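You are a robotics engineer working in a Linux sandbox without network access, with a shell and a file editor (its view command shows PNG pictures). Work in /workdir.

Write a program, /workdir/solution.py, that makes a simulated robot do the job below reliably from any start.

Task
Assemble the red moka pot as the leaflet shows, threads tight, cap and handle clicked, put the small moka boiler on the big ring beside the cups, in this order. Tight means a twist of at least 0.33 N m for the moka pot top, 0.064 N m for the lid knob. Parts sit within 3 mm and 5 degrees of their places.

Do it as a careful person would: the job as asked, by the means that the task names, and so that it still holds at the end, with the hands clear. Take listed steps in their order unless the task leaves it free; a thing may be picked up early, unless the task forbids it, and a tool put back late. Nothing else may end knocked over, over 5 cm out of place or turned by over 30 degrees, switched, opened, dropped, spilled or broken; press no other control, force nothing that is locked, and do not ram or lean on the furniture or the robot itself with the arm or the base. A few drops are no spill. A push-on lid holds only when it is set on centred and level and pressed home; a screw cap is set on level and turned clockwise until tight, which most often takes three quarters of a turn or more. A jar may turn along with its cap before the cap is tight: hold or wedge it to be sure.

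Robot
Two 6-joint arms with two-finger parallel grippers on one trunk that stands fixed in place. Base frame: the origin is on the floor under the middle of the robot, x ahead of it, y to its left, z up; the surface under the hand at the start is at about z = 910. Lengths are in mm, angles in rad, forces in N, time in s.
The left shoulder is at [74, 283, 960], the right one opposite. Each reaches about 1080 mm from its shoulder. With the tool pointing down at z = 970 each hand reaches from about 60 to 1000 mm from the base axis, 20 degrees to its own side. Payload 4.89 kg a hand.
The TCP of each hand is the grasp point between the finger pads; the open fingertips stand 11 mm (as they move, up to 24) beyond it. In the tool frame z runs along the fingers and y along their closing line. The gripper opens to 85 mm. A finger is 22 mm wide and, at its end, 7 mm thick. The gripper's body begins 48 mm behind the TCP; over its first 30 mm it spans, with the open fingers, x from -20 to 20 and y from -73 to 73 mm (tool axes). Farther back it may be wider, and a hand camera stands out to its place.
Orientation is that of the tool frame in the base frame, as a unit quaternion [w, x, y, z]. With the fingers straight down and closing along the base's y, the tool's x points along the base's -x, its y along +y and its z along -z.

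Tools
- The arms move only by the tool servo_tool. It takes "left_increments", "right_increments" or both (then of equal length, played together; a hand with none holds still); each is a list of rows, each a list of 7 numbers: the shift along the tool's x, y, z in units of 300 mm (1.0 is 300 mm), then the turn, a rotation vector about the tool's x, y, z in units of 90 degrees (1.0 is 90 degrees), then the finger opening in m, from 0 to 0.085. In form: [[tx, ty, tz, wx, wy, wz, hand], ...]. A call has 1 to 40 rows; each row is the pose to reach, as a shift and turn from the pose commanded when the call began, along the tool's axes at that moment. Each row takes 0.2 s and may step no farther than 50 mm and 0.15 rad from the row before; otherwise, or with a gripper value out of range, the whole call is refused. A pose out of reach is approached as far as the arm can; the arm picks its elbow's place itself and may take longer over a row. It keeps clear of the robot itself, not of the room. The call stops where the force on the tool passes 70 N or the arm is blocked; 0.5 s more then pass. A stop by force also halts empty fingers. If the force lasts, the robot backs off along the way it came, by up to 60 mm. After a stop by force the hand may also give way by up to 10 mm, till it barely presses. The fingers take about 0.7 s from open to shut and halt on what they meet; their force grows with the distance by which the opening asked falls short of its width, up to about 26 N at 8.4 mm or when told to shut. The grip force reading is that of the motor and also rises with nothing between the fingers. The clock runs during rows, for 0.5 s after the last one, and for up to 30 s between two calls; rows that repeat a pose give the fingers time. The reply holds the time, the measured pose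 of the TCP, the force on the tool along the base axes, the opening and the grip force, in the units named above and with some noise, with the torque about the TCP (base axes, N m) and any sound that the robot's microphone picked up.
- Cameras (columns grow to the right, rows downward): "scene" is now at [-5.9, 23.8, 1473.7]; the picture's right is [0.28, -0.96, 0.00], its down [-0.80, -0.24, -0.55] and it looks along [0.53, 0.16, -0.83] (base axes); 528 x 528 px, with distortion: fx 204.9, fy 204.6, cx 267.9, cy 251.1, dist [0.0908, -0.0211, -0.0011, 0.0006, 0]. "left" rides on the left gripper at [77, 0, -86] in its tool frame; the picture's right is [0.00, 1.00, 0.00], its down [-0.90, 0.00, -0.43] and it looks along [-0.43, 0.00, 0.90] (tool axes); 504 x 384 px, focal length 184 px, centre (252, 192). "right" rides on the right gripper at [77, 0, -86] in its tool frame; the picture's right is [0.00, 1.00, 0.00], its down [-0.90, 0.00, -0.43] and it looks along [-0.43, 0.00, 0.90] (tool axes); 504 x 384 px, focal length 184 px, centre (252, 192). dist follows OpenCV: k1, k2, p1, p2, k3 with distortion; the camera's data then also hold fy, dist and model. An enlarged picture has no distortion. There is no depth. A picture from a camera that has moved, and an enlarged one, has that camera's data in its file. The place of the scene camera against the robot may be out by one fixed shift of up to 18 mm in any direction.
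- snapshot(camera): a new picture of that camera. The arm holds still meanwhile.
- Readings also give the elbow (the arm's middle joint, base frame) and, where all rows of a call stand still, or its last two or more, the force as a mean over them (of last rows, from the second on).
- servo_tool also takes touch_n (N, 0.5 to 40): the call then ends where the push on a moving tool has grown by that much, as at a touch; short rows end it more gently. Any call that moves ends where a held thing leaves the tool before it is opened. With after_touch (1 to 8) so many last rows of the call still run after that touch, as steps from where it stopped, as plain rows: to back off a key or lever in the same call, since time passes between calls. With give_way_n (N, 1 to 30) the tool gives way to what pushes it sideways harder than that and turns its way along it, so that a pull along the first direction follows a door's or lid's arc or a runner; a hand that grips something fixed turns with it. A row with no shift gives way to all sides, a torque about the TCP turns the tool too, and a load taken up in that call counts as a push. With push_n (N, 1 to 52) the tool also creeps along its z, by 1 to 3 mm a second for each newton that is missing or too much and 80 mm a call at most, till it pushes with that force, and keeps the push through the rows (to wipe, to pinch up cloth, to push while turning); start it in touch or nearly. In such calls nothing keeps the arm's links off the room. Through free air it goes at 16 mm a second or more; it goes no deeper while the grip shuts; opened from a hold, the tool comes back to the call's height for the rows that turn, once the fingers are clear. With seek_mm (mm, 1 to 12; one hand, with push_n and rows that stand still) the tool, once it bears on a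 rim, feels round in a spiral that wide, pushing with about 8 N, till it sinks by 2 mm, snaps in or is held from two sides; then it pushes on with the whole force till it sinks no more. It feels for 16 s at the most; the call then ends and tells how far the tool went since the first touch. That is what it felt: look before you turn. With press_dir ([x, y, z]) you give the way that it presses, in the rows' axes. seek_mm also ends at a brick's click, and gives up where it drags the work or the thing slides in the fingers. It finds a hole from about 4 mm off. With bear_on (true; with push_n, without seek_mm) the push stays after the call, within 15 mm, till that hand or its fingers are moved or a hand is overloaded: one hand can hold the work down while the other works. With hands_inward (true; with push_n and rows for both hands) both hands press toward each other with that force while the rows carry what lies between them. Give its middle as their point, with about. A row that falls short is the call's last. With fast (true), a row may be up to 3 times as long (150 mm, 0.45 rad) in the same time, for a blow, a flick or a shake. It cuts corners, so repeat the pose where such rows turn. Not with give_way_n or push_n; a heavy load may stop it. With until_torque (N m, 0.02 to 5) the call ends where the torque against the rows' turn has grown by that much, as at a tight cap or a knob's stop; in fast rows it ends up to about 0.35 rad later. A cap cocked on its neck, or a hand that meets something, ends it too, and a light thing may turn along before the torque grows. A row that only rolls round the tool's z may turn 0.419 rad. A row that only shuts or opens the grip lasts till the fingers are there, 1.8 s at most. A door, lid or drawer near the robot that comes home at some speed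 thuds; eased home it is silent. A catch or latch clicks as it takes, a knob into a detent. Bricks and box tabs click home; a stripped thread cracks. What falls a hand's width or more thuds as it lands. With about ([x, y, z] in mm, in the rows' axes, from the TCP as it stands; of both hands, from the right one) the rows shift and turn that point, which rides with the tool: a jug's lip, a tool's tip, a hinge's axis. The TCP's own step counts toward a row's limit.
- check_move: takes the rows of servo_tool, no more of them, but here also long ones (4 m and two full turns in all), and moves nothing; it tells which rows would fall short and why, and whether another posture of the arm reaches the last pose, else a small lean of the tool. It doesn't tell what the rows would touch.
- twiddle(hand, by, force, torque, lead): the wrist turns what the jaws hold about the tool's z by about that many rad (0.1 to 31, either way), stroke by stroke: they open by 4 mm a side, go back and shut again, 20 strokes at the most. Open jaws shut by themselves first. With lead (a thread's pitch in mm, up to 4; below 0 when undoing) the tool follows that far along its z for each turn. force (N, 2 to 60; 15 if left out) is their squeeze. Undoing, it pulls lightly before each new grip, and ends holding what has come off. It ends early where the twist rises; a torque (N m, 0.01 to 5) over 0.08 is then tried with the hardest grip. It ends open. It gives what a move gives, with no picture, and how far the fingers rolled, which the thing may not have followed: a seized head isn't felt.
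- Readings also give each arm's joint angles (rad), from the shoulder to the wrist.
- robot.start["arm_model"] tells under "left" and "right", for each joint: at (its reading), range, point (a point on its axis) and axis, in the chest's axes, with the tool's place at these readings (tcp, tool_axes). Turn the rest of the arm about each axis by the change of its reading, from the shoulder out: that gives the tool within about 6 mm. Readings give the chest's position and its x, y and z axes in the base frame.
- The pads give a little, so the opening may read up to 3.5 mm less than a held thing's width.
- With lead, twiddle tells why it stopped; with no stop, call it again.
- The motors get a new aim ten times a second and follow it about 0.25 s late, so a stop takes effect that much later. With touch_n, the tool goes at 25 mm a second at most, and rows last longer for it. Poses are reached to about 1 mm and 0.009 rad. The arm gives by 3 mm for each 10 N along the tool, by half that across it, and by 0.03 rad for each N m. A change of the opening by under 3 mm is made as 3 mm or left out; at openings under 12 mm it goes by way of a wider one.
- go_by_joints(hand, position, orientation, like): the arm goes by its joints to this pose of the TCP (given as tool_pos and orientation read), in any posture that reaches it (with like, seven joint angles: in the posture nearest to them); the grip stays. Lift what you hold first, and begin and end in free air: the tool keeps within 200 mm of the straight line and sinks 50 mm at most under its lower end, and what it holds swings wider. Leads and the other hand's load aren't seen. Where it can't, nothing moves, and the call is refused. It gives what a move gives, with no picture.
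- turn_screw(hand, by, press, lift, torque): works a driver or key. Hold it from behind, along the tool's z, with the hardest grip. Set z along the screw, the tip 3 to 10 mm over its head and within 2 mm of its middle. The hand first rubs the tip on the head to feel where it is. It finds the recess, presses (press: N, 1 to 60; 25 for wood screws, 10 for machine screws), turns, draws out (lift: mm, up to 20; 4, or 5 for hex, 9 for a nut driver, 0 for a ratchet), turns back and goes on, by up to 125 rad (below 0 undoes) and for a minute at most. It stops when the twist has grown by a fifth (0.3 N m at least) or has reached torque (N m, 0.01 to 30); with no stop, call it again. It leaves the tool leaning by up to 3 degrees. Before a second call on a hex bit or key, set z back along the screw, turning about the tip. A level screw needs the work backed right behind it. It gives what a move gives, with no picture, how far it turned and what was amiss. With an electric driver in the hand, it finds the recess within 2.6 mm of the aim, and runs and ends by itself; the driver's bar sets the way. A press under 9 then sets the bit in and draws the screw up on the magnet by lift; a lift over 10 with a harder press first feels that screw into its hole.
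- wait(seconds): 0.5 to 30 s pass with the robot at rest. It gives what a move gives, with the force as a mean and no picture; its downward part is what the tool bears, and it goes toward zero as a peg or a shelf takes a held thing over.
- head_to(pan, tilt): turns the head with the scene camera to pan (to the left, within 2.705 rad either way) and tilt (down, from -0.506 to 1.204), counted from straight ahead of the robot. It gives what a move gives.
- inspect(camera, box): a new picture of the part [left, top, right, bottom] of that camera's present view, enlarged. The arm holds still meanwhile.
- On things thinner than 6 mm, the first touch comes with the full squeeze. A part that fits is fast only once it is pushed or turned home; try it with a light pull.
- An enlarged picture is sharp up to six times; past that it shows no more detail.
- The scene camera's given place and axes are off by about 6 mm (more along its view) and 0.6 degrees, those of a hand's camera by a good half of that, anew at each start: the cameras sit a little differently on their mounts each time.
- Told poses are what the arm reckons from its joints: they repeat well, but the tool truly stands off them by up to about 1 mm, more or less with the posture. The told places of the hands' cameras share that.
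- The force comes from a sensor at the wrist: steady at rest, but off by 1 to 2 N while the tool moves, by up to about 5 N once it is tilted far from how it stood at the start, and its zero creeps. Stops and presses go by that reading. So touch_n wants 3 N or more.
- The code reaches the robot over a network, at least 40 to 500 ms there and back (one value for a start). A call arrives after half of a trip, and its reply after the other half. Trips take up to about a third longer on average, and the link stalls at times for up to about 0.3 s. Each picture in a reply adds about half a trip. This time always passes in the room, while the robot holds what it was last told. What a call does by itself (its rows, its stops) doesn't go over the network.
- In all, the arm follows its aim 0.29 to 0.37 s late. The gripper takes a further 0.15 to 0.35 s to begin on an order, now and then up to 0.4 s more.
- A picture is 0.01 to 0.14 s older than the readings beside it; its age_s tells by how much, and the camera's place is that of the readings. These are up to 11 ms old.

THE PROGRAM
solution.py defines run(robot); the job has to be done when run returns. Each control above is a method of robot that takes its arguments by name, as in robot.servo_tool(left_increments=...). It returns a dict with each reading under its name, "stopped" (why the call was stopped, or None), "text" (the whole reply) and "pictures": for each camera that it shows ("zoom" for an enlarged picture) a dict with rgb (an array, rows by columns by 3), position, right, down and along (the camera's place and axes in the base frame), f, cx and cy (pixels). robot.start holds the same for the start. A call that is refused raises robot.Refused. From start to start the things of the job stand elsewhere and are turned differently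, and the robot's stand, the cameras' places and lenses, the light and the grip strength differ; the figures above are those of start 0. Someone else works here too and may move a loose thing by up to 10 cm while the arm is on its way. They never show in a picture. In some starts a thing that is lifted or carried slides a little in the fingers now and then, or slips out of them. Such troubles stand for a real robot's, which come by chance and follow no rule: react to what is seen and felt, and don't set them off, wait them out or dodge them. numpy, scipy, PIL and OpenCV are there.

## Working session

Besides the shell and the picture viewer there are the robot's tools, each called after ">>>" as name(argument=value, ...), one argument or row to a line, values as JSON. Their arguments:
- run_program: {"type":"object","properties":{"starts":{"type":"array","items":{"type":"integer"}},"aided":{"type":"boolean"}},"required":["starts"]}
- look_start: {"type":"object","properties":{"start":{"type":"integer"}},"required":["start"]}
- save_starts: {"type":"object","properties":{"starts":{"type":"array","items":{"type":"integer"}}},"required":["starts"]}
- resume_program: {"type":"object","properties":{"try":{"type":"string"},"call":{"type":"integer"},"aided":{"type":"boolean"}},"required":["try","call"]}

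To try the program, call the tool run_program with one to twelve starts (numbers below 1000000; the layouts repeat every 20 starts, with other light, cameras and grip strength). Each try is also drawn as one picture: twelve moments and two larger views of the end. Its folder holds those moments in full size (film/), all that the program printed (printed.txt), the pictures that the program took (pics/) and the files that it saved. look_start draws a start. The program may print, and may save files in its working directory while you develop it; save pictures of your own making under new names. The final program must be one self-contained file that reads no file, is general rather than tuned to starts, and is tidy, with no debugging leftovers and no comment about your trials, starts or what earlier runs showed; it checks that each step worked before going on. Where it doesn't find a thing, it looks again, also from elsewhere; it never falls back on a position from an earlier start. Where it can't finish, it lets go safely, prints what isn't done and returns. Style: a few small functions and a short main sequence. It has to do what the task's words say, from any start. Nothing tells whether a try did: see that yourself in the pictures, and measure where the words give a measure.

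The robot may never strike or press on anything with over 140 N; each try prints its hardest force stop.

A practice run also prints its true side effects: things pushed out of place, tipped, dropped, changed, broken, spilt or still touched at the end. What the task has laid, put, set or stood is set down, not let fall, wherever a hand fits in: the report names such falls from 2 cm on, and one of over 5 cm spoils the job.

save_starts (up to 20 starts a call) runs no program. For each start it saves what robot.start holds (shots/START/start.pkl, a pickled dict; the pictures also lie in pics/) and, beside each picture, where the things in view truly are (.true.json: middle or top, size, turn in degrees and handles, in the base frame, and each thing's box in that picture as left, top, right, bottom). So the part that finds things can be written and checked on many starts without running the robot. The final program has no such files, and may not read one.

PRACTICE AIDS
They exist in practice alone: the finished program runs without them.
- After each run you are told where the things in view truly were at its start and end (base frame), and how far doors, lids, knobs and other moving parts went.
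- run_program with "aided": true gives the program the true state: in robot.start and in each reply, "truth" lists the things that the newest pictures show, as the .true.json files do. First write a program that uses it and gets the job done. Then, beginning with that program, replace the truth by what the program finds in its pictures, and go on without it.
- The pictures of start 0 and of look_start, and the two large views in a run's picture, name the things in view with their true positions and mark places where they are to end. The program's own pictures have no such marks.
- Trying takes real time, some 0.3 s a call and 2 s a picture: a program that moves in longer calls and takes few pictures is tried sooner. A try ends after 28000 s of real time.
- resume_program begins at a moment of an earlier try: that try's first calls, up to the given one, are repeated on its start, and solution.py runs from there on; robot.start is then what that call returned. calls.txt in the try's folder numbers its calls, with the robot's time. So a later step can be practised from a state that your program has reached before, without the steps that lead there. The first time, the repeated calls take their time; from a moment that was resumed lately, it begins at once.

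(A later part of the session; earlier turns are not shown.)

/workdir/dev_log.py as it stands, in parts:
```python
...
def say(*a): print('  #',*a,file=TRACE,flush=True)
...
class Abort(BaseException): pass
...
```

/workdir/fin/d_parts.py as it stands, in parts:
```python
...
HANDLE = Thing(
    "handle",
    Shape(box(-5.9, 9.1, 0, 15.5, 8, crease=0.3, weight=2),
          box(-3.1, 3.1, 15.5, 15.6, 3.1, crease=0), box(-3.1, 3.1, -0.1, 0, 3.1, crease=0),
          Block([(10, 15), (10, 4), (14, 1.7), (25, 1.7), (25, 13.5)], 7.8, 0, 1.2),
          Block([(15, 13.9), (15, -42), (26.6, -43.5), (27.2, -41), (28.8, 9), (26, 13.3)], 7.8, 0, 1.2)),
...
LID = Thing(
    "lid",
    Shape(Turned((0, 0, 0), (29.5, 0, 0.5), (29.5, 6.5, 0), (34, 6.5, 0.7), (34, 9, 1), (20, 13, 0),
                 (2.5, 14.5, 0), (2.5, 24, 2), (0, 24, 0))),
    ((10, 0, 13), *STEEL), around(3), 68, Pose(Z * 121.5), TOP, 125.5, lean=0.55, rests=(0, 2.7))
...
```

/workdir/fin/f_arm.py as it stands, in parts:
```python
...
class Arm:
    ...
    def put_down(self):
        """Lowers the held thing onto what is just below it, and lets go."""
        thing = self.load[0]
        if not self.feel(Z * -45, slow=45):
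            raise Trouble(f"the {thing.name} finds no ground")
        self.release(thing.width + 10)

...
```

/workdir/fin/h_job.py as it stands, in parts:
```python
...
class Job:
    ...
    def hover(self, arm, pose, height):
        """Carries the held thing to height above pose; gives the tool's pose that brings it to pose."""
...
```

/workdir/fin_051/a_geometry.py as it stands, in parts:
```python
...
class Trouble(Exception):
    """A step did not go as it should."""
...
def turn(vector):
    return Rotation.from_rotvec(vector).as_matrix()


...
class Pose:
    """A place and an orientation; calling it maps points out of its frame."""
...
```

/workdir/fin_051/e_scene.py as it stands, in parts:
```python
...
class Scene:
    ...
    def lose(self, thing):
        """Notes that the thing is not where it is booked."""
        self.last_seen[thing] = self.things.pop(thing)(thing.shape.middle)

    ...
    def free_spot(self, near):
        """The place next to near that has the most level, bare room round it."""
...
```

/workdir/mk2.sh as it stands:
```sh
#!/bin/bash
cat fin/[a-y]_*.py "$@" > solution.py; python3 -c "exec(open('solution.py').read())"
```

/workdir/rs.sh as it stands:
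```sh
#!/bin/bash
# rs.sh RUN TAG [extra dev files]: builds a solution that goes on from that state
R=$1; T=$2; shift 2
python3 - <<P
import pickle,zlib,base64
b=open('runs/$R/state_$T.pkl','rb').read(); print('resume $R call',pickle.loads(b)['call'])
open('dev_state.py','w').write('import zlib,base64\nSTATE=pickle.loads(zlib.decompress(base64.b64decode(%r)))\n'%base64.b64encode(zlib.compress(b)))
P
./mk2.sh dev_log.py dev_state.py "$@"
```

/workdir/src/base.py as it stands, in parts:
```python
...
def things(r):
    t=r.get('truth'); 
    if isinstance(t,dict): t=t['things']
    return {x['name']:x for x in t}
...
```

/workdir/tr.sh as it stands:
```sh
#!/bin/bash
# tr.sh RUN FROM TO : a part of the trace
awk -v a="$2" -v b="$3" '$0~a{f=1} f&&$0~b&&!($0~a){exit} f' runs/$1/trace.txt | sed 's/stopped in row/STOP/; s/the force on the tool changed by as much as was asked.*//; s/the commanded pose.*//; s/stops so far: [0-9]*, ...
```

```bash
cd /workdir; W=210 ./tr.sh 054_start153 "install handle" "install lid" | grep -v -e genexpr -e inspect | grep -v "^[0-9]* [0-9.]* [lr] [0-9]*  " | head -40;  W=170 ./tr.sh 054_start153 "> carry" "NEVER" | grep -v -e genexpr -e inspect | head -90
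```

```text
  # > install handle real 9 cpu 0
  # > look_for handle real 9 cpu 0
  # > see_on_counter handle   real 22 cpu 1
  # candidates handle [(array([574., -17., 925.]), 90), (array([ 441., -120.,  949.]), 80), (array([577., -38., 916.]), 75), (array([ 440., -120.,  941.]), 91), (array([437., -26., 916.]), 96)] true [561.0, -29
  # see_on_counter handle 0.55 at [573.2 -17.5 925.2] d [-0.4 -0.2 -0.1] rot [-1.5  0.3  0.7] tilt 90.6 yaw -86 true [561.0, -29.0] foot 896.5 tilt 90 yaw -87.0
  # > measure_seat handle left real 47 cpu 13
  # fit_anyhow pot 0.46 at [617.3 118.5 909.6] d [ 0.1 -0.1  0.3] rot [-0.  -0.1  0. ] tilt 0.2 yaw 179 true [615.0, 118.0] foot 910.0 tilt 0 yaw -65.0
  # fit_anyhow pot 0.45 at [617.1 118.5 909.6] d [-0.2 -0.  -0. ] rot [-0.   0.1  0.1] tilt 0.1 yaw 179 true [615.0, 118.0] foot 910.0 tilt 0 yaw -65.0
  # measure_seat top 0.50 at [617.  118.8 956.6] d [-0.1  0.3  0. ] rot [ 0.   0.  -0.1] tilt 0.0 yaw 179 true [613.0, 119.0] foot 956.5 tilt 0 yaw 180.0
  # > take handle  right  real 68 cpu 14
  # fit_anyhow handle 0.51 at [573.7 -17.5 925. ] d [ 0.5 -0.  -0.2] rot [-0.1 -1.6 -0.5] tilt 89.0 yaw -86 true [561.0, -29.0] foot 896.5 tilt 90 yaw -87.0
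  # locate handle 0.49 at [573.7 -17.4 924.9] d [ 0.   0.  -0.1] rot [-0.6 -0.4  0.1] tilt 88.7 yaw -86 true [561.0, -29.0] foot 896.5 tilt 90 yaw -87.0
395 646.5 r 7 touch_n=4 [556.7, -39.7, 950.7] F [1.0, 0.2, 0.5] T [-0.03, 0.13, 0.04] g 25.9 0.1 J6 0.372 
396 648.0 r 4 touch_n=4 [556.8, -39.5, 942.8] F [1.3, 0.3, 0.4] T [-0.05, 0.16, 0.02] g 25.9 0.1 J6 0.372 
  # > hand_over right real 98 cpu 15
412 674.6 l 3 touch_n=4 [587.8, 6.8, 1073.6] F [0.2, -0.6, -1.2] T [-0.03, 0.06, -0.05] g 30.1 0.0 J6 -2.862 
413 676.1 l 4 touch_n=4 [588.2, 1.6, 1067.4] F [-0.3, -0.3, -0.9] T [0.0, 0.01, -0.02] g 30.1 0.1 J6 -2.85 
  # check_hold handle 0.52 at [ 581.8  -17.  1050. ] d [-0.3 -0.  -1.1] rot [ 0.1 -1.7 -0.1] tilt 46.3 yaw -1 true [592.0, -27.0] foot 1010.5 tilt 46 yaw 0.0
  # check_hold handle 0.52 at [ 581.8  -16.9 1050. ] d [-0.2 -0.  -1.1] rot [ 0.1 -1.7 -0.1] tilt 46.3 yaw -1 true [592.0, -27.0] foot 1010.5 tilt 46 yaw 0.0
  # > put_in left handle  real 162 cpu 17
  # check_hold handle 0.51 at [ 575.9  119.3 1049. ] d [0.6 0.  3.7] rot [-0.2 -2.3  0. ] tilt 2.3 yaw 179 true [565.0, 120.0] foot 1005.5 tilt 2 yaw 179.0
  # check_hold handle 0.51 at [ 575.9  119.3 1048.9] d [0.6 0.1 3.8] rot [-0.2 -2.3  0. ] tilt 2.2 yaw 179 true [565.0, 120.0] foot 1005.5 tilt 2 yaw 179.0
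423 696.7 l 4 touch_n=4 [569.5, 119.2, 1061.2] F [-0.5, 0.2, 0.0] T [0.02, -0.08, 0.02] g 16.0 32.3 J6 0.281 
424 697.6 l 1 touch_n=4 [569.6, 119.2, 1061.2] F [-0.6, 0.1, 0.2] T [0.02, -0.09, 0.02] g 16.0 32.8 J6 0.281 
426 701.4 l 10 touch_n=4 [572.1, 119.9, 1046.0] F [-0.6, 0.5, 1.3] T [-0.05, -0.08, -0.02] g 16.0 32.6 J6 0.278 STOP 10 (left hand): 
  # release handle foot [ 576.2  119.9 1016.7] tilt 0.2
  # > see_on_pot handle real 200 cpu 17
  # fit_on_pot handle 0.39 at [ 576.1  119.4 1017.1] d [-0.6  0.4  0.4] rot [ 0.2 -0.2 -0.1] tilt 0.3 yaw 179 true [565.0, 120.0] foot 973.5 tilt 0 yaw 179.0
  # > click left handle real 208 cpu 18
436 713.8 l 7 touch_n=4 [569.4, 119.0, 1056.8] F [0.0, 0.5, 1.4] T [-0.03, 0.02, -0.01] g 0.0 26.8 J6 0.302 STOP 6 (left hand): 
437 715.4 l 4 push_n=16 [569.3, 118.7, 1056.4] F [-2.6, 1.3, 16.9] T [-0.01, 0.02, 0.0] g 0.0 23.1 J6 0.302 
438 716.9 l 4 push_n=22 [568.8, 118.9, 1055.7] F [-3.4, -0.1, 19.7] T [-0.1, -0.02, -0.03] g 0.0 22.4 J6 0.3 heard: snap
  # > see_on_pot handle real 226 cpu 18
  # fit_on_pot handle 0.41 at [ 576.   119.3 1016.1] d [-0.7  0.3 -0.6] rot [ 0.  -0.2 -0.2] tilt 0.2 yaw 179 true [565.0, 120.0] foot 972.5 tilt 0 yaw 179.0
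  # > carry real 648 cpu 46
586 960.9 l 15  [420.4, 559.7, 1301.2] F [0.2, 0.0, 0.0] T [0.03, 0.03, -0.02] g 34.4 0.2 J6 -0.723 
587 965.8 r 20  [907.8, -253.0, 1042.6] F [2.0, 1.0, 0.1] T [-0.18, 0.26, 0.01] g 25.9 0.0 J6 0.021 
589 968.6 r 9  [831.9, -57.3, 1045.7] F [2.2, 0.9, 0.6] T [-0.15, 0.31, -0.01] g 25.9 0.0 J6 0.274 
  # measure_ring ring 0.58 at [ 893.8 -145.4  911.6] d [-1.  -0.2  0.9] rot [0. 0. 0.] tilt 0.0 yaw 0 
  # > take pot  right  real 662 cpu 46
591 971.0 r 7  [683.9, 41.4, 1063.8] F [0.8, 0.0, 0.6] T [0.0, 0.11, 0.01] g 79.2 0.2 J6 0.44 
593 972.3 r 2  [684.3, 41.3, 1077.7] F [1.1, -0.3, 0.3] T [0.04, 0.16, -0.02] g 79.2 0.1 J6 0.44 
594 974.2 r 6  [623.6, 119.7, 1097.6] F [1.4, -0.7, 1.1] T [0.09, 0.15, -0.01] g 79.2 0.1 J6 0.56 
  # fit_anyhow pot 0.26 at [614.8 119.9 908.8] d [-1.7 -0.3 -0.2] rot [ 0.   0.7 -0. ] tilt 0.4 yaw 179 true [613.0, 119.0] foot 910.0 tilt 0 yaw -74.0
  # fit_anyhow pot 0.41 at [614.  119.6 908.9] d [-0.8 -0.3  0. ] rot [-0.1  0.3 -0. ] tilt 0.7 yaw 171 true [613.0, 119.0] foot 910.0 tilt 0 yaw -74.0
  # fit_anyhow pot 0.26 at [614.9 120.  908.8] d [-1.7 -0.3 -0.2] rot [0.  0.6 0. ] tilt 0.4 yaw 179 true [613.0, 119.0] foot 910.0 tilt 0 yaw -74.0
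  # fit_anyhow pot 0.41 at [614.  119.6 908.9] d [-0.9 -0.4  0.1] rot [-0.1  0.3 -0. ] tilt 0.7 yaw 171 true [613.0, 119.0] foot 910.0 tilt 0 yaw -74.0
596 994.7 r 2  [623.9, 119.3, 1103.4] F [0.7, 0.0, 0.8] T [0.01, 0.07, -0.01] g 79.2 0.1 J6 0.56 
597 996.5 r 5  [627.4, 117.6, 1074.1] F [0.6, -0.4, 0.5] T [0.06, 0.06, 0.01] g 79.2 0.1 J6 0.689 
  # locate pot 0.40 at [614.  119.7 908.8] d [-0.  0. -0.] rot [-0.  0.  0.] tilt 0.7 yaw 171 true [613.0, 119.0] foot 910.0 tilt 0 yaw -74.0
  # locate pot 0.40 at [613.9 119.6 908.8] d [-0.  -0.1  0. ] rot [-0.   0.  -0.1] tilt 0.7 yaw 171 true [613.0, 119.0] foot 910.0 tilt 0 yaw -74.0
599 1005.5 r 2  [626.1, 118.5, 1066.2] F [1.2, -0.1, 1.2] T [0.02, 0.13, 0.01] g 79.2 0.1 J6 0.691 
600 1007.6 r 7 touch_n=4 [619.8, 119.2, 1032.6] F [1.5, -0.4, 1.1] T [0.06, 0.16, 0.0] g 79.2 0.1 J6 0.696 
601 1009.4 r 5 touch_n=4 [618.4, 119.8, 1024.3] F [1.5, 0.2, 0.8] T [-0.01, 0.19, 0.03] g 79.2 0.1 J6 0.696 
602 1010.7 r 1  [618.4, 119.5, 1024.6] F [1.2, -0.1, 0.9] T [0.0, 0.17, 0.04] g 66.4 32.9 J6 0.696 
603 1012.0 r 3  [618.2, 119.7, 1031.6] F [1.6, 0.5, -3.6] T [-0.07, 0.19, 0.0] g 66.4 33.2 J6 0.696 
  # check_hold pot 0.41 at [613.8 120.  915.5] d [-0.1  0.3  0.3] rot [-0.5  0.2  0.6] tilt 0.9 yaw 171 true [613.0, 119.0] foot 917.0 tilt 0 yaw -74.0
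  # check_hold pot 0.41 at [614.  120.  915.5] d [-0.2  0.3  0.3] rot [-0.5  0.2  0.6] tilt 0.9 yaw 171 true [613.0, 119.0] foot 917.0 tilt 0 yaw -74.0
  # > set_down right  real 728 cpu 74
605 1013.9 r 1 touch_n=5 [618.4, 119.8, 1033.3] F [0.7, 0.1, -3.7] T [0.0, 0.05, -0.01] g 66.4 32.3 J6 0.696 
606 1015.6 r 5 touch_n=5 [635.8, 102.8, 1039.0] F [1.0, 0.6, -3.1] T [-0.07, 0.08, 0.04] g 66.4 33.3 J6 0.798 
607 1017.6 r 5 touch_n=5 [651.2, 88.0, 1041.6] F [2.0, 0.9, 3.6] T [-0.11, 0.1, 0.0] g 66.8 32.7 J6 0.899 STOP 5 (right hand): 
608 1018.7 r 23 touch_n=4 [651.3, 88.1, 1041.5] F [1.8, 0.4, 1.7] T [-0.03, 0.18, 0.01] g 66.8 32.7 J6 0.899 STOP 2 (right hand): 
  # release pot foot [647.5  89.3 925.4] tilt 0.7
609 1020.0 r 1  [651.4, 88.1, 1041.5] F [1.4, -0.5, 1.3] T [0.06, 0.15, 0.01] g 76.9 0.0 J6 0.899 
610 1022.0 r 6  [663.4, 82.1, 1110.5] F [1.2, 0.4, 0.4] T [-0.07, 0.16, 0.01] g 76.9 0.1 J6 0.885 
##  Trouble: the load has touched something on the way
611 1023.6 r 5  [648.0, 60.3, 1155.4] F [1.2, 0.0, 0.8] T [0.02, 0.15, -0.01] g 76.9 0.0 J6 0.869 
  # > carry real 747 cpu 74
612 1026.1 r 8  [832.7, -56.7, 1045.3] F [2.2, 0.9, 0.5] T [-0.15, 0.3, 0.01] g 76.9 0.0 J6 0.271 
614 1028.7 r 8  [909.9, -253.8, 1041.9] F [1.7, 1.2, 0.3] T [-0.18, 0.21, 0.0] g 76.9 0.1 J6 0.016 
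  # measure_ring ring 0.56 at [ 893.9 -145.4  911.7] d [0.1 0.1 0.1] rot [0. 0. 0.] tilt 0.0 yaw 0 
  # > take pot  right  real 752 cpu 74
616 1032.1 r 11  [704.1, -21.0, 1105.1] F [1.3, 0.5, 0.1] T [-0.08, 0.16, -0.01] g 79.9 0.1 J6 0.829 
618 1034.6 r 8  [621.8, 100.7, 1111.1] F [1.6, 0.2, 0.2] T [-0.04, 0.2, -0.01] g 79.9 0.2 J6 1.03 
  # fit_anyhow pot 0.17 at [652.8  86.3 918.7] d [ 5.3 -3.1 -6.7] rot [-2.4 -2.5  0. ] tilt 2.8 yaw 156 true [644.0, 90.0] foot 910.0 tilt 0 yaw -90.0
  # fit_anyhow pot 0.39 at [645.1  89.9 908.4] d [ -7.7   3.7 -10.3] rot [ 2.2  2.5 -1.4] tilt 0.7 yaw 154 true [644.0, 90.0] foot 910.0 tilt 0 yaw -90.0
  # fit_anyhow pot 0.25 at [646.   91.6 911.4] d [ -1.5   2.2 -14. ] rot [-0.3 -1.2 -0.1] tilt 0.5 yaw 155 true [644.0, 90.0] foot 910.0 tilt 0 yaw -90.0
  # fit_anyhow pot 0.40 at [644.5  90.2 908.2] d [-1.5 -1.4 -3.2] rot [ 0.2  1.5 -1.3] tilt 1.0 yaw 154 true [644.0, 90.0] foot 910.0 tilt 0 yaw -90.0
620 1056.7 r 5  [636.6, 94.3, 1074.3] F [1.2, 1.1, 0.5] T [-0.19, 0.17, -0.02] g 79.9 0.0 J6 1.044 
  # locate pot 0.38 at [644.7  90.2 908.4] d [-0.4  0.3 -0. ] rot [ 0.2  0.2 -0. ] tilt 1.0 yaw 154 true [644.0, 90.0] foot 910.0 tilt 0 yaw -90.0
  # locate pot 0.38 at [644.8  90.2 908.4] d [ 0.1  0.  -0. ] rot [ 0.  -0.   0.1] tilt 1.0 yaw 154 true [644.0, 90.0] foot 910.0 tilt 0 yaw -90.0
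622 1065.1 r 2  [638.0, 93.5, 1065.6] F [1.6, 0.6, 0.4] T [-0.09, 0.24, -0.02] g 79.9 0.0 J6 1.04 
623 1067.2 r 7 touch_n=4 [643.2, 92.0, 1032.0] F [1.4, 1.0, 0.8] T [-0.15, 0.21, -0.01] g 79.9 0.1 J6 1.035 
624 1068.7 r 4 touch_n=4 [644.6, 91.3, 1024.7] F [1.6, 0.4, 0.4] T [-0.06, 0.22, -0.01] g 79.9 0.1 J6 1.033 
625 1070.2 r 1  [644.6, 91.4, 1024.9] F [1.6, 1.2, 1.6] T [-0.09, 0.19, 0.0] g 66.4 33.1 J6 1.033 
626 1071.5 r 3  [644.7, 91.1, 1029.7] F [1.4, 0.5, -4.0] T [-0.09, 0.19, -0.02] g 66.4 33.1 J6 1.033 
  # check_hold pot 0.41 at [646.5  89.1 913.9] d [-2.2 -0.6 -0.4] rot [ 0.1 -1.1  0. ] tilt 0.4 yaw 154 true [645.0, 90.0] foot 915.0 tilt 0 yaw -90.0
  # check_hold pot 0.40 at [646.6  89.  913.9] d [-2.2 -0.6 -0.4] rot [ 0.1 -1.1  0. ] tilt 0.4 yaw 154 true [645.0, 90.0] foot 915.0 tilt 0 yaw -90.0
  # > set_down right  real 808 cpu 102
628 1073.5 r 3 touch_n=5 [644.1, 90.7, 1044.4] F [1.7, 0.5, -3.9] T [-0.08, 0.23, -0.02] g 66.4 32.8 J6 1.033 
629 1075.6 r 7 touch_n=5 [669.4, 67.8, 1045.2] F [1.0, 0.4, -4.3] T [-0.09, 0.16, -0.01] g 66.4 32.6 J6 0.97 
630 1077.7 r 7 touch_n=5 [694.3, 44.4, 1044.0] F [1.5, 0.9, -3.8] T [-0.16, 0.21, -0.01] g 66.4 33.0 J6 0.901 
631 1079.8 r 7 touch_n=5 [718.8, 20.9, 1044.6] F [1.3, 0.7, -4.0] T [-0.13, 0.16, -0.01] g 66.4 33.0 J6 0.841 
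632 1082.0 r 7 touch_n=5 [743.6, -2.9, 1043.8] F [1.0, 1.0, -3.8] T [-0.15, 0.16, -0.01] g 66.4 32.8 J6 0.78 
633 1084.0 r 7 touch_n=5 [768.1, -26.2, 1037.8] F [1.3, 0.8, -4.1] T [-0.14, 0.18, -0.02] g 66.4 32.9 J6 0.721 
634 1086.1 r 7 touch_n=5 [792.4, -50.3, 1037.6] F [1.1, 0.8, -4.0] T [-0.12, 0.15, -0.01] g 66.4 33.3 J6 0.663 
635 1088.2 r 7 touch_n=5 [817.5, -73.2, 1037.9] F [1.5, 0.8, -4.0] T [-0.14, 0.2, -0.02] g 66.4 32.5 J6 0.607 
636 1090.4 r 7 touch_n=5 [842.1, -97.6, 1037.4] F [1.1, 1.5, -3.9] T [-0.21, 0.18, -0.02] g 66.4 32.9 J6 0.552 
637 1092.5 r 7 touch_n=5 [866.7, -120.7, 1037.4] F [1.4, 0.9, -4.3] T [-0.16, 0.19, -0.01] g 66.4 32.7 J6 0.497 
638 1094.6 r 7 touch_n=5 [891.9, -144.8, 1038.1] F [1.3, 0.9, -4.0] T [-0.16, 0.19, -0.04] g 66.4 33.0 J6 0.436 
  # check_hold pot 0.38 at [ 893.6 -145.   921.8] d [1.2 0.2 0.4] rot [-0.2  0.4 -0.3] tilt 0.4 yaw 166 true [892.0, -145.0] foot 923.0 tilt 0 yaw -79.0
  # check_hold pot 0.38 at [ 893.6 -145.   921.7] d [1.1 0.2 0.4] rot [-0.1  0.4 -0.3] tilt 0.4 yaw 166 true [892.0, -145.0] foot 923.0 tilt 0 yaw -79.0
640 1096.3 r 2  [892.6, -143.7, 1034.9] F [1.5, 0.7, -3.6] T [-0.11, 0.23, -0.01] g 66.4 32.9 J6 0.449 
641 1098.4 r 23 touch_n=4 [892.4, -144.1, 1026.7] F [1.6, 0.8, -1.8] T [-0.12, 0.27, -0.01] g 66.4 32.8 J6 0.447 STOP 7 (right hand): 
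  # release pot foot [ 894.2 -145.4  910.4] tilt 0.2
642 1099.9 r 1  [892.5, -144.2, 1026.7] F [1.7, 0.8, 0.6] T [-0.12, 0.26, 0.0] g 77.2 0.0 J6 0.447 
643 1101.8 r 6  [881.2, -141.2, 1096.3] F [1.6, 0.7, -0.2] T [-0.09, 0.21, -0.03] g 77.6 0.0 J6 0.454 
644 1103.0 r 2  [871.8, -144.9, 1097.3] F [1.5, 1.0, 0.3] T [-0.12, 0.22, -0.01] g 77.6 0.0 J6 0.452 
645 1104.5 r 4  [862.7, -72.4, 1118.2] F [2.3, 1.5, 0.3] T [-0.23, 0.3, -0.02] g 77.6 0.0 J6 0.25 
647 1106.8 r 6  [925.5, -230.4, 1111.3] F [2.1, 1.5, 0.5] T [-0.23, 0.29, -0.01] g 77.6 0.1 J6 0.051 
  # fit_anyhow pot 0.33 at [ 892.7 -144.7  910.1] d [-1.4  0.7 -0.3] rot [ 0.4  0.9 -0. ] tilt 1.0 yaw 165 true [892.0, -146.0] foot 912.0 tilt 0 yaw -80.0
  # fit_anyhow pot 0.33 at [ 892.7 -144.7  910.1] d [-0.  0.  0.] rot [-0.  0.  0.] tilt 1.0 yaw 165 true [892.0, -146.0] foot 912.0 tilt 0 yaw -80.0
  # fit_anyhow pot 0.33 at [ 892.7 -144.7  910.1] d [-1.4  0.7 -0.2] rot [ 0.4  0.9 -0. ] tilt 1.0 yaw 165 true [892.0, -146.0] foot 912.0 tilt 0 yaw -80.0
  # fit_anyhow pot 0.33 at [ 892.7 -144.8  910.1] d [-0.  -0.1 -0. ] rot [-0.  0. -0.] tilt 1.0 yaw 165 true [892.0, -146.0] foot 912.0 tilt 0 yaw -80.0
  # > see_on_pot lid with its knob real 897 cpu 123
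649 1128.1 r 3  [879.6, -223.7, 1127.7] F [2.6, 1.2, 0.0] T [-0.17, 0.34, -0.01] g 77.6 0.0 J6 0.063 
651 1130.2 r 6  [861.8, -72.4, 1158.6] F [2.4, 0.3, 0.5] T [-0.07, 0.33, 0.04] g 77.6 0.0 J6 0.25 
  # fit_on_pot lid with its knob 0.53 at [ 894.9 -145.4 1032.4] d [ 0.9 -0.1 -0.8] rot [ 0.  -0.2  0. ] tilt 0.2 yaw 165 true [895.0, -145.0] foot 1033.0 tilt 0 yaw -94.0
##  The moka pot is assembled and stands on the ring.
653 1135.6 r 21  [521.4, -640.9, 1300.3] F [2.0, 0.5, -0.1] T [-0.06, 0.27, 0.01] g 77.6 0.0 J6 -0.714 
##  real 917 cpu 123
```

```bash
cd /workdir && sed -n 383,396p runs/053_start153/calls.txt; head -12 runs/053_start153/trace.txt | cut -c1-150; cat > dev_x2.py <<'E'

def HOOK(job):
    for a in job.arms: a.aim=a.tool; a.asked=a.opening
    job.things.pop(HANDLE); job.scene.last_seen[HANDLE]=np.array([577.,-18,1038])
_inst=Job.install
def _i(self,part):
    if part is LID: raise Abort('enough')
    return _inst(self,part)
Job.install=_i
E
./rs.sh 052_start153 handle dev_x2.py
```

```text
383 580.3 s servo_tool
384 581.6 s servo_tool
385 584.3 s servo_tool
386 586.0 s servo_tool
387 589.2 s servo_tool
388 589.3 s inspect
389 591.0 s servo_tool
390 591.1 s inspect
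391 592.7 s servo_tool
392 592.8 s inspect
393 594.4 s servo_tool
394 594.6 s inspect
395 605.0 s servo_tool
396 605.1 s inspect
368 586.0 r 5  [587.9, -75.9, 1074.3] F [2.9, 0.7, 0.7] T [-0.12, 0.3, 0.28] g 4.3 0.0 J6 -1.129 
  # > install handle real 705 cpu 1
  # > look_for handle real 705 cpu 1
369 589.2 r 12  [656.2, 31.7, 1150.3] F [0.8, 0.0, 0.6] T [0.0, 0.08, 0.02] g 4.3 0.1 J6 0.471 
370 inspect right 0
371 591.0 r 4  [557.4, 31.7, 1149.8] F [1.5, 0.1, 0.3] T [-0.03, 0.22, 0.01] g 4.3 0.0 J6 0.538 
372 inspect right 1
373 592.7 r 4  [557.8, -68.1, 1149.3] F [1.1, -0.4, 0.6] T [0.06, 0.15, 0.03] g 4.3 0.0 J6 0.394 
374 inspect right 2
375 594.4 r 4  [656.6, -68.1, 1149.3] F [1.5, -0.1, 0.5] T [0.01, 0.2, 0.04] g 4.3 0.0 J6 0.339 
376 inspect right 3
  # > see_on_counter handle   real 716 cpu 1
resume 052_start153 call 367
```

>>> resume_program(
  try="053_start153",
  call=387,
  aided=true,
)

```text
start 153: the program ran to its end; ended at 727 s after 76 calls; force stops 0; side effects: none; picture: runs/055_start153/film.png
truly, at the start (base frame, mm): small moka boiler middle [614.0, 118.0, 939.0], turned -31.0 degrees; moka pot funnel middle [693.0, 560.0, 936.0], turned 6.0 degrees; sieve insert middle [551.0, 249.0, 924.0], turned 154.0 degrees; coffee pad middle [633.0, 213.0, 916.0], turned -62.0 degrees; rubber gasket middle [543.0, 439.0, 929.0], turned -90.0 degrees; filter disc middle [542.0, 339.0, 928.0], turned -90.0 degrees; moka pot lid middle [488.0, -139.0, 928.0], turned 107.0 degrees; moka pot top middle [698.0, 5.0, 957.0], turned 81.0 degrees; splash cap middle [525.0, 113.0, 918.0], turned -109.0 degrees; moka pot handle middle [540.0, -62.0, 926.0], turned -88.0 degrees; lid knob middle [529.0, 155.0, 920.0], turned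 87.0 degrees; big ring beside the cups top [895.0, -145.0, 912.0], turned -90.0 degrees; short beech board middle [593.0, -74.0, 914.0], turned -88.0 degrees; long beech board middle [587.0, 389.0, 924.0], turned -90.0 degrees; oven mode dial middle [475.0, -180.0, 802.0], turned to 0.0 degrees (shut 0.0, open 270.0); moka pot leaflet middle [598.0, -460.0, 1043.0], turned -98.0 degrees
truly, at the end (base frame, mm): small moka boiler middle [615.0, 118.0, 939.0], turned -65.0 degrees; moka pot lid middle [488.0, -139.0, 928.0], turned 107.0 degrees; moka pot top middle [613.0, 119.0, 997.0], turned 179.0 degrees; splash cap middle [617.0, 119.0, 1020.0], turned 25.0 degrees; moka pot handle middle [565.0, 120.0, 1002.0], turned 179.0 degrees; lid knob middle [529.0, 155.0, 920.0], turned 87.0 degrees; big ring beside the cups top [895.0, -145.0, 912.0], turned -90.0 degrees; espresso cup middle [795.0, 130.0, 938.0], turned 150.0 degrees; long beech board middle [587.0, 389.0, 924.0], turned -90.0 degrees; saucer middle [830.0, 310.0, 918.0], turned -90.0 degrees; espresso cup middle [900.0, 120.0, 938.0], turned 110.0 degrees; teaspoon middle [880.0, 225.0, 917.0], turned 5.0 degrees; short beech board middle [593.0, -74.0, 914.0], turned -88.0 degrees; top cutlery unit drawer middle [690.0, 252.0, 780.0], slid to 0.0 (shut 0.0, open 475.0); moka pot leaflet middle [598.0, -460.0, 1043.0], turned -98.0 degrees; saucer middle [850.0, 450.0, 918.0], turned -90.0 degrees
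truly, parts that move: oven mode dial turns from 0 (shut) to 270 (open) degrees: 0 at the start, 0 to 0 on the way, 0 at the end; top cutlery unit drawer slides from 0 (shut) to 475 (open) mm: 0 at the start, 0 to 0 on the way, 0 at the end; second cutlery unit drawer slides from 0 (shut) to 475 (open) mm: 0 at the start, 0 to 0 on the way, 0 at the end
abort enough
real 231 cpu 21
```

```bash
cd /workdir; W=210 ./tr.sh 055_start153 "install handle" "NEVER" | grep -v -e genexpr -e inspect | cut -c1-170| head -90
```

```text
  # > install handle real 13 cpu 0
  # > look_for handle real 13 cpu 0
368 592.3 r 3  [655.9, 31.4, 1150.2] F [1.0, 0.0, 0.7] T [0.01, 0.14, 0.02] g 12.8 0.1 J6 0.471 heard: thud
370 594.0 r 4  [557.4, 31.4, 1150.3] F [1.4, 0.2, 0.7] T [-0.02, 0.19, 0.01] g 12.8 0.0 J6 0.539 
372 595.8 r 4  [557.7, -67.5, 1149.8] F [1.6, 0.4, 0.4] T [-0.06, 0.24, 0.01] g 12.8 0.1 J6 0.398 
374 597.5 r 4  [656.2, -67.4, 1148.9] F [0.9, -0.5, 0.5] T [0.08, 0.1, 0.02] g 12.8 0.0 J6 0.342 
  # > see_on_counter handle   real 21 cpu 0
  # candidates handle [(array([570., -14., 925.]), 90), (array([605.,  -2., 917.]), 79), (array([564.,  -2., 925.]), 92), (array([ 441., -135.,  940.]), 88), (array([578.
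376 608.0 r 5  [636.4, -104.9, 1034.0] F [0.9, 0.2, 0.6] T [-0.01, 0.12, 0.03] g 12.8 0.0 J6 0.298 
378 610.4 r 7  [698.2, 70.4, 1031.3] F [1.2, -0.3, 0.6] T [0.03, 0.15, 0.01] g 12.8 0.1 J6 0.49 
  # see_on_counter handle 0.60 at [569.8 -13.8 925.3] d [0.  0.  0.2] rot [1.2 0.4 0.4] tilt 88.9 yaw 71 true [587.0, -8.0] foot 896.5 tilt 90 yaw 71.0
  # > measure_seat handle left real 42 cpu 12
380 619.3 r 24  [521.4, -640.8, 1299.9] F [0.5, 0.3, 0.3] T [-0.01, 0.07, 0.01] g 12.8 0.2 J6 -0.71 
381 623.1 l 15  [652.6, 195.6, 1103.4] F [-0.5, 0.4, -0.1] T [-0.02, -0.09, 0.0] g 0.0 24.9 J6 0.147 
383 625.2 l 6  [651.6, 41.0, 1103.1] F [0.2, 0.1, -0.4] T [0.03, 0.03, -0.02] g 0.0 25.1 J6 0.375 
  # fit_anyhow pot 0.43 at [616.8 118.5 909.6] d [-0.4 -0.1  0.4] rot [-0.1  0.1 -0. ] tilt 0.2 yaw 179 true [615.0, 118.0] foot 910.0 tilt 0 yaw -65.0
  # fit_anyhow pot 0.43 at [616.7 118.5 909.6] d [-0. -0. -0.] rot [-0.   0.   0.1] tilt 0.2 yaw 179 true [615.0, 118.0] foot 910.0 tilt 0 yaw -65.0
  # fit_anyhow pot 0.42 at [616.6 118.5 909.6] d [-0.5 -0.1  0.4] rot [-0.1  0.2 -0. ] tilt 0.2 yaw 179 true [615.0, 118.0] foot 910.0 tilt 0 yaw -65.0
  # fit_anyhow pot 0.42 at [616.7 118.5 909.6] d [ 0.  0. -0.] rot [ 0.  -0.   0.1] tilt 0.2 yaw 179 true [615.0, 118.0] foot 910.0 tilt 0 yaw -65.0
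  # measure_seat top 0.47 at [617.  118.8 956.6] d [0.3 0.3 0. ] rot [-0.  0.  0.] tilt 0.0 yaw 179 true [613.0, 119.0] foot 956.5 tilt 0 yaw 180.0
  # > take handle  right  real 61 cpu 18
385 635.2 l 19  [421.1, 560.8, 1300.1] F [-0.6, 0.1, -0.7] T [0.03, -0.11, -0.02] g 0.0 25.3 J6 -0.728 
386 640.4 r 22  [504.7, -84.9, 1033.5] F [1.2, -0.2, 0.8] T [0.03, 0.15, 0.02] g 25.9 0.1 J6 -2.428 
388 642.7 r 7  [502.9, 89.6, 1013.3] F [1.5, 0.0, 0.4] T [0.02, 0.19, 0.02] g 25.9 0.1 J6 -2.168 
  # fit_anyhow handle 0.52 at [570.  -14.4 925.2] d [ 0.2 -0.6 -0.1] rot [0.1 0.5 0.2] tilt 88.4 yaw 71 true [587.0, -8.0] foot 896.5 tilt 90 yaw 71.0
390 644.3 r 2  [503.8, 89.4, 1017.8] F [1.4, -0.2, -0.1] T [0.03, 0.18, 0.0] g 25.9 0.1 J6 -2.169 
391 646.4 r 7  [595.6, -1.9, 993.3] F [0.9, 0.2, 0.7] T [-0.02, 0.13, 0.04] g 25.9 0.1 J6 -2.37 
  # locate handle 0.50 at [570.  -14.5 925.3] d [-0.  -0.1  0.1] rot [-0.   0.1  0.1] tilt 88.3 yaw 71 true [587.0, -8.0] foot 896.5 tilt 90 yaw 71.0
393 647.8 r 2  [595.6, -1.2, 985.5] F [1.2, 0.3, 0.7] T [-0.04, 0.17, 0.03] g 25.9 0.0 J6 -2.37 
394 649.9 r 7 touch_n=4 [594.3, -0.4, 951.2] F [1.7, -0.1, 0.7] T [0.01, 0.22, 0.03] g 25.9 0.1 J6 -2.368 
395 651.4 r 4 touch_n=4 [593.7, -0.6, 943.8] F [1.1, 0.3, 0.7] T [-0.03, 0.15, 0.03] g 25.9 0.1 J6 -2.368 
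396 653.0 r 1  [594.5, -0.4, 943.1] F [0.9, 0.0, 1.0] T [-0.01, 0.14, 0.03] g 13.1 26.1 J6 -2.368 
397 654.7 r 4  [593.8, -0.6, 958.8] F [1.3, -0.3, -0.2] T [0.04, 0.17, 0.01] g 13.1 26.3 J6 -2.368 
  # > hand_over right real 95 cpu 18
398 656.0 r 2  [593.8, -0.6, 979.1] F [0.8, -0.1, -0.3] T [0.02, 0.11, 0.02] g 13.1 26.0 J6 -2.368 
399 659.7 r 15  [601.6, -42.4, 1049.2] F [3.3, 1.0, 1.9] T [-0.26, 0.31, 0.37] g 13.1 26.1 J6 -1.388 
400 666.6 l 30  [585.3, 100.3, 1162.4] F [0.1, -0.7, -0.6] T [0.06, 0.03, -0.07] g 30.1 0.1 J6 -3.067 left hand out of reach, approached as far as the arm can: row 30 (ro
401 667.5 l 1  [585.9, 96.8, 1161.3] F [0.3, -0.1, -0.9] T [-0.02, 0.07, -0.09] g 30.1 0.0 J6 -3.067 left hand out of reach, approached as far as the arm can: row 1 (row 
402 668.8 l 3  [537.1, 73.8, 1096.1] F [0.2, -0.2, -1.0] T [-0.05, 0.06, -0.06] g 30.1 0.0 J6 -3.035 
404 670.3 l 3  [577.0, 24.0, 1145.2] F [-0.4, -0.3, -1.4] T [-0.09, 0.0, -0.03] g 30.1 0.1 J6 -2.918 
405 671.4 l 2  [577.1, 24.1, 1145.2] F [-0.2, -0.6, -1.0] T [-0.02, 0.01, -0.04] g 30.1 0.0 J6 -2.918 
407 673.0 l 3  [586.9, 27.4, 1092.6] F [-0.1, -0.3, -0.7] T [0.02, 0.01, -0.03] g 30.1 0.0 J6 -2.93 
409 675.4 l 2  [587.6, 18.9, 1082.3] F [0.3, -0.4, -0.9] T [-0.01, 0.06, -0.08] g 30.1 0.1 J6 -2.904 
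410 676.7 l 3 touch_n=4 [588.4, 8.8, 1073.1] F [0.1, -0.3, -1.1] T [-0.02, 0.04, -0.02] g 30.1 0.1 J6 -2.88 
411 678.2 l 4 touch_n=4 [588.1, 2.8, 1067.6] F [0.1, -0.2, -1.1] T [-0.06, 0.05, -0.03] g 30.1 0.0 J6 -2.864 
412 679.7 l 1  [588.1, 2.8, 1067.8] F [-0.2, -0.7, -0.9] T [0.06, 0.02, -0.05] g 16.0 33.1 J6 -2.864 
413 681.0 r 1  [601.7, -42.4, 1049.2] F [3.1, 1.2, 1.4] T [-0.24, 0.28, 0.34] g 25.6 0.1 J6 -1.386 
414 682.9 r 6  [601.8, -106.4, 1113.0] F [3.0, 1.0, 1.1] T [-0.18, 0.29, 0.32] g 25.9 0.0 J6 -1.548 
415 684.3 r 3  [601.6, -106.6, 1182.4] F [3.2, 0.8, 1.2] T [-0.18, 0.29, 0.31] g 25.9 0.2 J6 -1.548 
416 688.7 r 18  [519.8, -640.3, 1298.6] F [1.5, 0.1, 0.2] T [-0.01, 0.21, 0.01] g 25.6 0.1 J6 -0.712 
  # check_hold handle 0.54 at [ 581.4  -16.8 1049.3] d [-0.8  0.1  0.2] rot [ 0.  -1.2  0.2] tilt 46.7 yaw -1 true [592.0, -27.0] foot 1010.5 tilt 47 yaw 0.0
  # check_hold handle 0.54 at [ 581.3  -16.8 1049.2] d [-0.8  0.1  0.3] rot [ 0.  -1.1  0.2] tilt 46.7 yaw -1 true [592.0, -27.0] foot 1010.5 tilt 47 yaw 0.0
  # > put_in left handle  real 161 cpu 20
418 695.6 l 29  [570.8, 119.3, 1080.2] F [-0.7, 0.2, 0.5] T [0.0, -0.11, 0.0] g 16.0 32.9 J6 0.284 
  # check_hold handle 0.53 at [ 578.   119.4 1052.7] d [-0.8  0.   0.5] rot [ 0.1 -0.1 -0.3] tilt 0.4 yaw 179 true [566.0, 120.0] foot 1009.5 tilt 1 yaw 179.0
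  # check_hold handle 0.53 at [ 578.   119.4 1052.6] d [-0.9  0.   0.5] rot [ 0.1 -0.1 -0.3] tilt 0.4 yaw 179 true [566.0, 120.0] foot 1009.5 tilt 1 yaw 179.0
420 697.1 l 2  [569.5, 119.2, 1075.9] F [-0.1, 0.2, 0.3] T [-0.01, -0.03, 0.0] g 16.0 33.0 J6 0.286 
421 698.7 l 4 touch_n=4 [566.1, 119.9, 1059.8] F [-0.4, 0.3, 0.0] T [0.0, -0.05, -0.02] g 16.0 32.6 J6 0.286 
422 699.6 l 1 touch_n=4 [566.5, 119.1, 1059.6] F [-0.2, 0.1, 0.0] T [0.03, -0.04, -0.03] g 16.0 32.7 J6 0.288 
423 700.8 l 2  [569.7, 119.7, 1059.6] F [-0.6, 0.4, 0.0] T [-0.02, -0.09, -0.03] g 16.0 32.8 J6 0.284 
424 703.5 l 10 touch_n=4 [569.3, 119.6, 1044.3] F [0.3, 0.0, 0.7] T [0.04, 0.01, 0.01] g 16.0 33.2 J6 0.284 STOP 10 (left hand): 
  # release handle foot [ 576.5  119.7 1016.8] tilt 0.3
425 705.1 l 1  [569.3, 119.7, 1044.3] F [0.2, 0.7, 0.3] T [-0.05, 0.02, 0.02] g 23.6 0.1 J6 0.283 
426 706.5 l 3  [569.4, 119.7, 1071.3] F [-0.6, 0.0, -0.6] T [0.01, -0.08, -0.03] g 23.6 0.1 J6 0.281 
  # > see_on_pot handle real 198 cpu 21
427 707.6 l 2  [569.7, 119.5, 1079.8] F [-0.5, 0.6, -0.7] T [-0.06, -0.06, -0.02] g 23.6 0.0 J6 0.281 
428 709.3 l 5  [631.1, 196.6, 1114.3] F [-1.1, 0.3, -0.2] T [-0.01, -0.17, -0.02] g 23.6 0.0 J6 0.152 
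430 711.6 l 6  [631.0, 41.5, 1113.9] F [-0.6, 0.3, 0.0] T [-0.01, -0.06, -0.03] g 23.6 0.0 J6 0.387 
  # fit_on_pot handle 0.37 at [ 576.   119.2 1017.4] d [-0.3  0.2  0.7] rot [ 1.9 -0.3 -0.7] tilt 1.9 yaw 179 true [565.0, 120.0] foot 973.5 tilt 0 yaw 179.0
  # > click left handle real 204 cpu 21
432 713.6 l 4  [569.4, 119.7, 1081.5] F [-0.2, 0.3, -0.2] T [0.02, -0.03, 0.01] g 0.0 26.8 J6 0.304 
433 714.7 l 2  [569.8, 119.2, 1064.2] F [-0.4, 0.2, 0.3] T [0.01, -0.04, 0.0] g 0.0 26.2 J6 0.304 
434 716.5 l 7 touch_n=4 [569.7, 119.4, 1056.9] F [-0.5, 0.5, 0.9] T [-0.04, -0.06, -0.02] g 0.0 27.3 J6 0.304 STOP 6 (left hand): 
435 718.0 l 4 push_n=16 [569.6, 119.2, 1056.5] F [-2.8, 0.9, 15.3] T [0.06, -0.12, 0.01] g 0.0 22.8 J6 0.305 
436 719.5 l 4 push_n=22 [569.6, 118.9, 1055.4] F [-4.4, 1.6, 20.0] T [0.05, -0.08, 0.03] g 0.0 23.1 J6 0.305 heard: snap
437 720.8 l 3  [569.9, 119.0, 1055.5] F [-1.5, 0.7, 7.3] T [0.01, -0.14, 0.01] g 0.0 23.3 J6 0.305 
438 721.9 l 2  [570.0, 119.0, 1055.6] F [-0.9, 0.6, 3.0] T [-0.02, -0.15, 0.02] g 0.0 23.0 J6 0.305 
439 723.0 l 2  [569.9, 118.9, 1085.6] F [-0.4, 0.0, -0.3] T [0.02, -0.06, -0.01] g 0.0 26.2 J6 0.304 
  # > see_on_pot handle real 224 cpu 21
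440 724.7 l 4  [630.3, 41.4, 1114.3] F [-0.7, 0.3, -0.1] T [-0.02, -0.1, -0.02] g 0.0 26.0 J6 0.387 
442 726.8 l 6  [630.7, 197.1, 1114.2] F [-0.1, 0.0, 0.1] T [0.01, -0.02, -0.02] g 0.0 26.4 J6 0.148 
  # fit_on_pot handle 0.40 at [ 575.8  119.2 1015.8] d [-0.5  0.1 -1. ] rot [-0.1  0.9 -0. ] tilt 0.9 yaw 179 true [565.0, 120.0] foot 972.5 tilt 0 yaw 179.0
##  abort enough
##  real 231 cpu 21
```

```bash
cd /workdir && cat >> dev_x2.py <<'E'
_put=Job.put_in; ONCE=[1]
def _p(self,arm,part,seat):
    if ONCE and ONCE.pop():
        place=self.scene.free_spot(np.array([560.,-20,910])); say('spot',place)
        pose=Pose(place,turn(Y*-0.85)@turn(Z*math.pi))
        pose=pose+Z*(place[2]-pose(HANDLE.shape.corners)[:,2].min())
        self.hover(arm,pose,15); arm.put_down(); self.scene.lose(HANDLE)
        raise Trouble('laid on its back')
    return _put(self,arm,part,seat)
Job.put_in=_p
E
./rs.sh 052_start153 handle dev_x2.py
```

```text
resume 052_start153 call 367
```

>>> resume_program(
  try="053_start153",
  call=387,
  aided=true,
)

```text
start 153: the program ran to its end; ended at 822 s after 134 calls; force stops 0; side effects: none; picture: runs/056_start153/film.png
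truly, at the start (base frame, mm): small moka boiler middle [614.0, 118.0, 939.0], turned -31.0 degrees; moka pot funnel middle [693.0, 560.0, 936.0], turned 6.0 degrees; sieve insert middle [551.0, 249.0, 924.0], turned 154.0 degrees; coffee pad middle [633.0, 213.0, 916.0], turned -62.0 degrees; rubber gasket middle [543.0, 439.0, 929.0], turned -90.0 degrees; filter disc middle [542.0, 339.0, 928.0], turned -90.0 degrees; moka pot lid middle [488.0, -139.0, 928.0], turned 107.0 degrees; moka pot top middle [698.0, 5.0, 957.0], turned 81.0 degrees; splash cap middle [525.0, 113.0, 918.0], turned -109.0 degrees; moka pot handle middle [540.0, -62.0, 926.0], turned -88.0 degrees; lid knob middle [529.0, 155.0, 920.0], turned 87.0 degrees; big ring beside the cups top [895.0, -145.0, 912.0], turned -90.0 degrees; short beech board middle [593.0, -74.0, 914.0], turned -88.0 degrees; long beech board middle [587.0, 389.0, 924.0], turned -90.0 degrees; oven mode dial middle [475.0, -180.0, 802.0], turned to 0.0 degrees (shut 0.0, open 270.0); moka pot leaflet middle [598.0, -460.0, 1043.0], turned -98.0 degrees
truly, at the end (base frame, mm): small moka boiler middle [615.0, 118.0, 939.0], turned -65.0 degrees; moka pot lid middle [488.0, -139.0, 928.0], turned 107.0 degrees; moka pot top middle [613.0, 119.0, 997.0], turned 179.0 degrees; splash cap middle [617.0, 119.0, 1020.0], turned 24.0 degrees; moka pot handle middle [564.0, 120.0, 1002.0], turned 180.0 degrees; lid knob middle [529.0, 155.0, 920.0], turned 87.0 degrees; big ring beside the cups top [895.0, -145.0, 912.0], turned -90.0 degrees; short beech board middle [593.0, -74.0, 914.0], turned -88.0 degrees; espresso cup middle [795.0, 130.0, 938.0], turned 150.0 degrees; espresso cup middle [900.0, 120.0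, 938.0], turned 110.0 degrees; moka pot leaflet middle [598.0, -460.0, 1043.0], turned -98.0 degrees; teaspoon middle [880.0, 225.0, 917.0], turned 5.0 degrees; saucer middle [830.0, 310.0, 918.0], turned -90.0 degrees; top cutlery unit drawer middle [690.0, 252.0, 780.0], slid to 0.0 (shut 0.0, open 475.0); long beech board middle [587.0, 389.0, 924.0], turned -90.0 degrees; oven mode dial middle [475.0, -180.0, 802.0], turned to 0.0 degrees (shut 0.0, open 270.0)
truly, parts that move: oven mode dial turns from 0 (shut) to 270 (open) degrees: 0 at the start, 0 to 0 on the way, 0 at the end; top cutlery unit drawer slides from 0 (shut) to 475 (open) mm: 0 at the start, 0 to 0 on the way, 0 at the end; second cutlery unit drawer slides from 0 (shut) to 475 (open) mm: 0 at the start, 0 to 0 on the way, 0 at the end; oven temperature dial turns from 0 (shut) to 260 (open) degrees: 0 at the start, 0 to 0 on the way, 0 at the end
Trouble: laid on its back
abort enough
real 365 cpu 33
```

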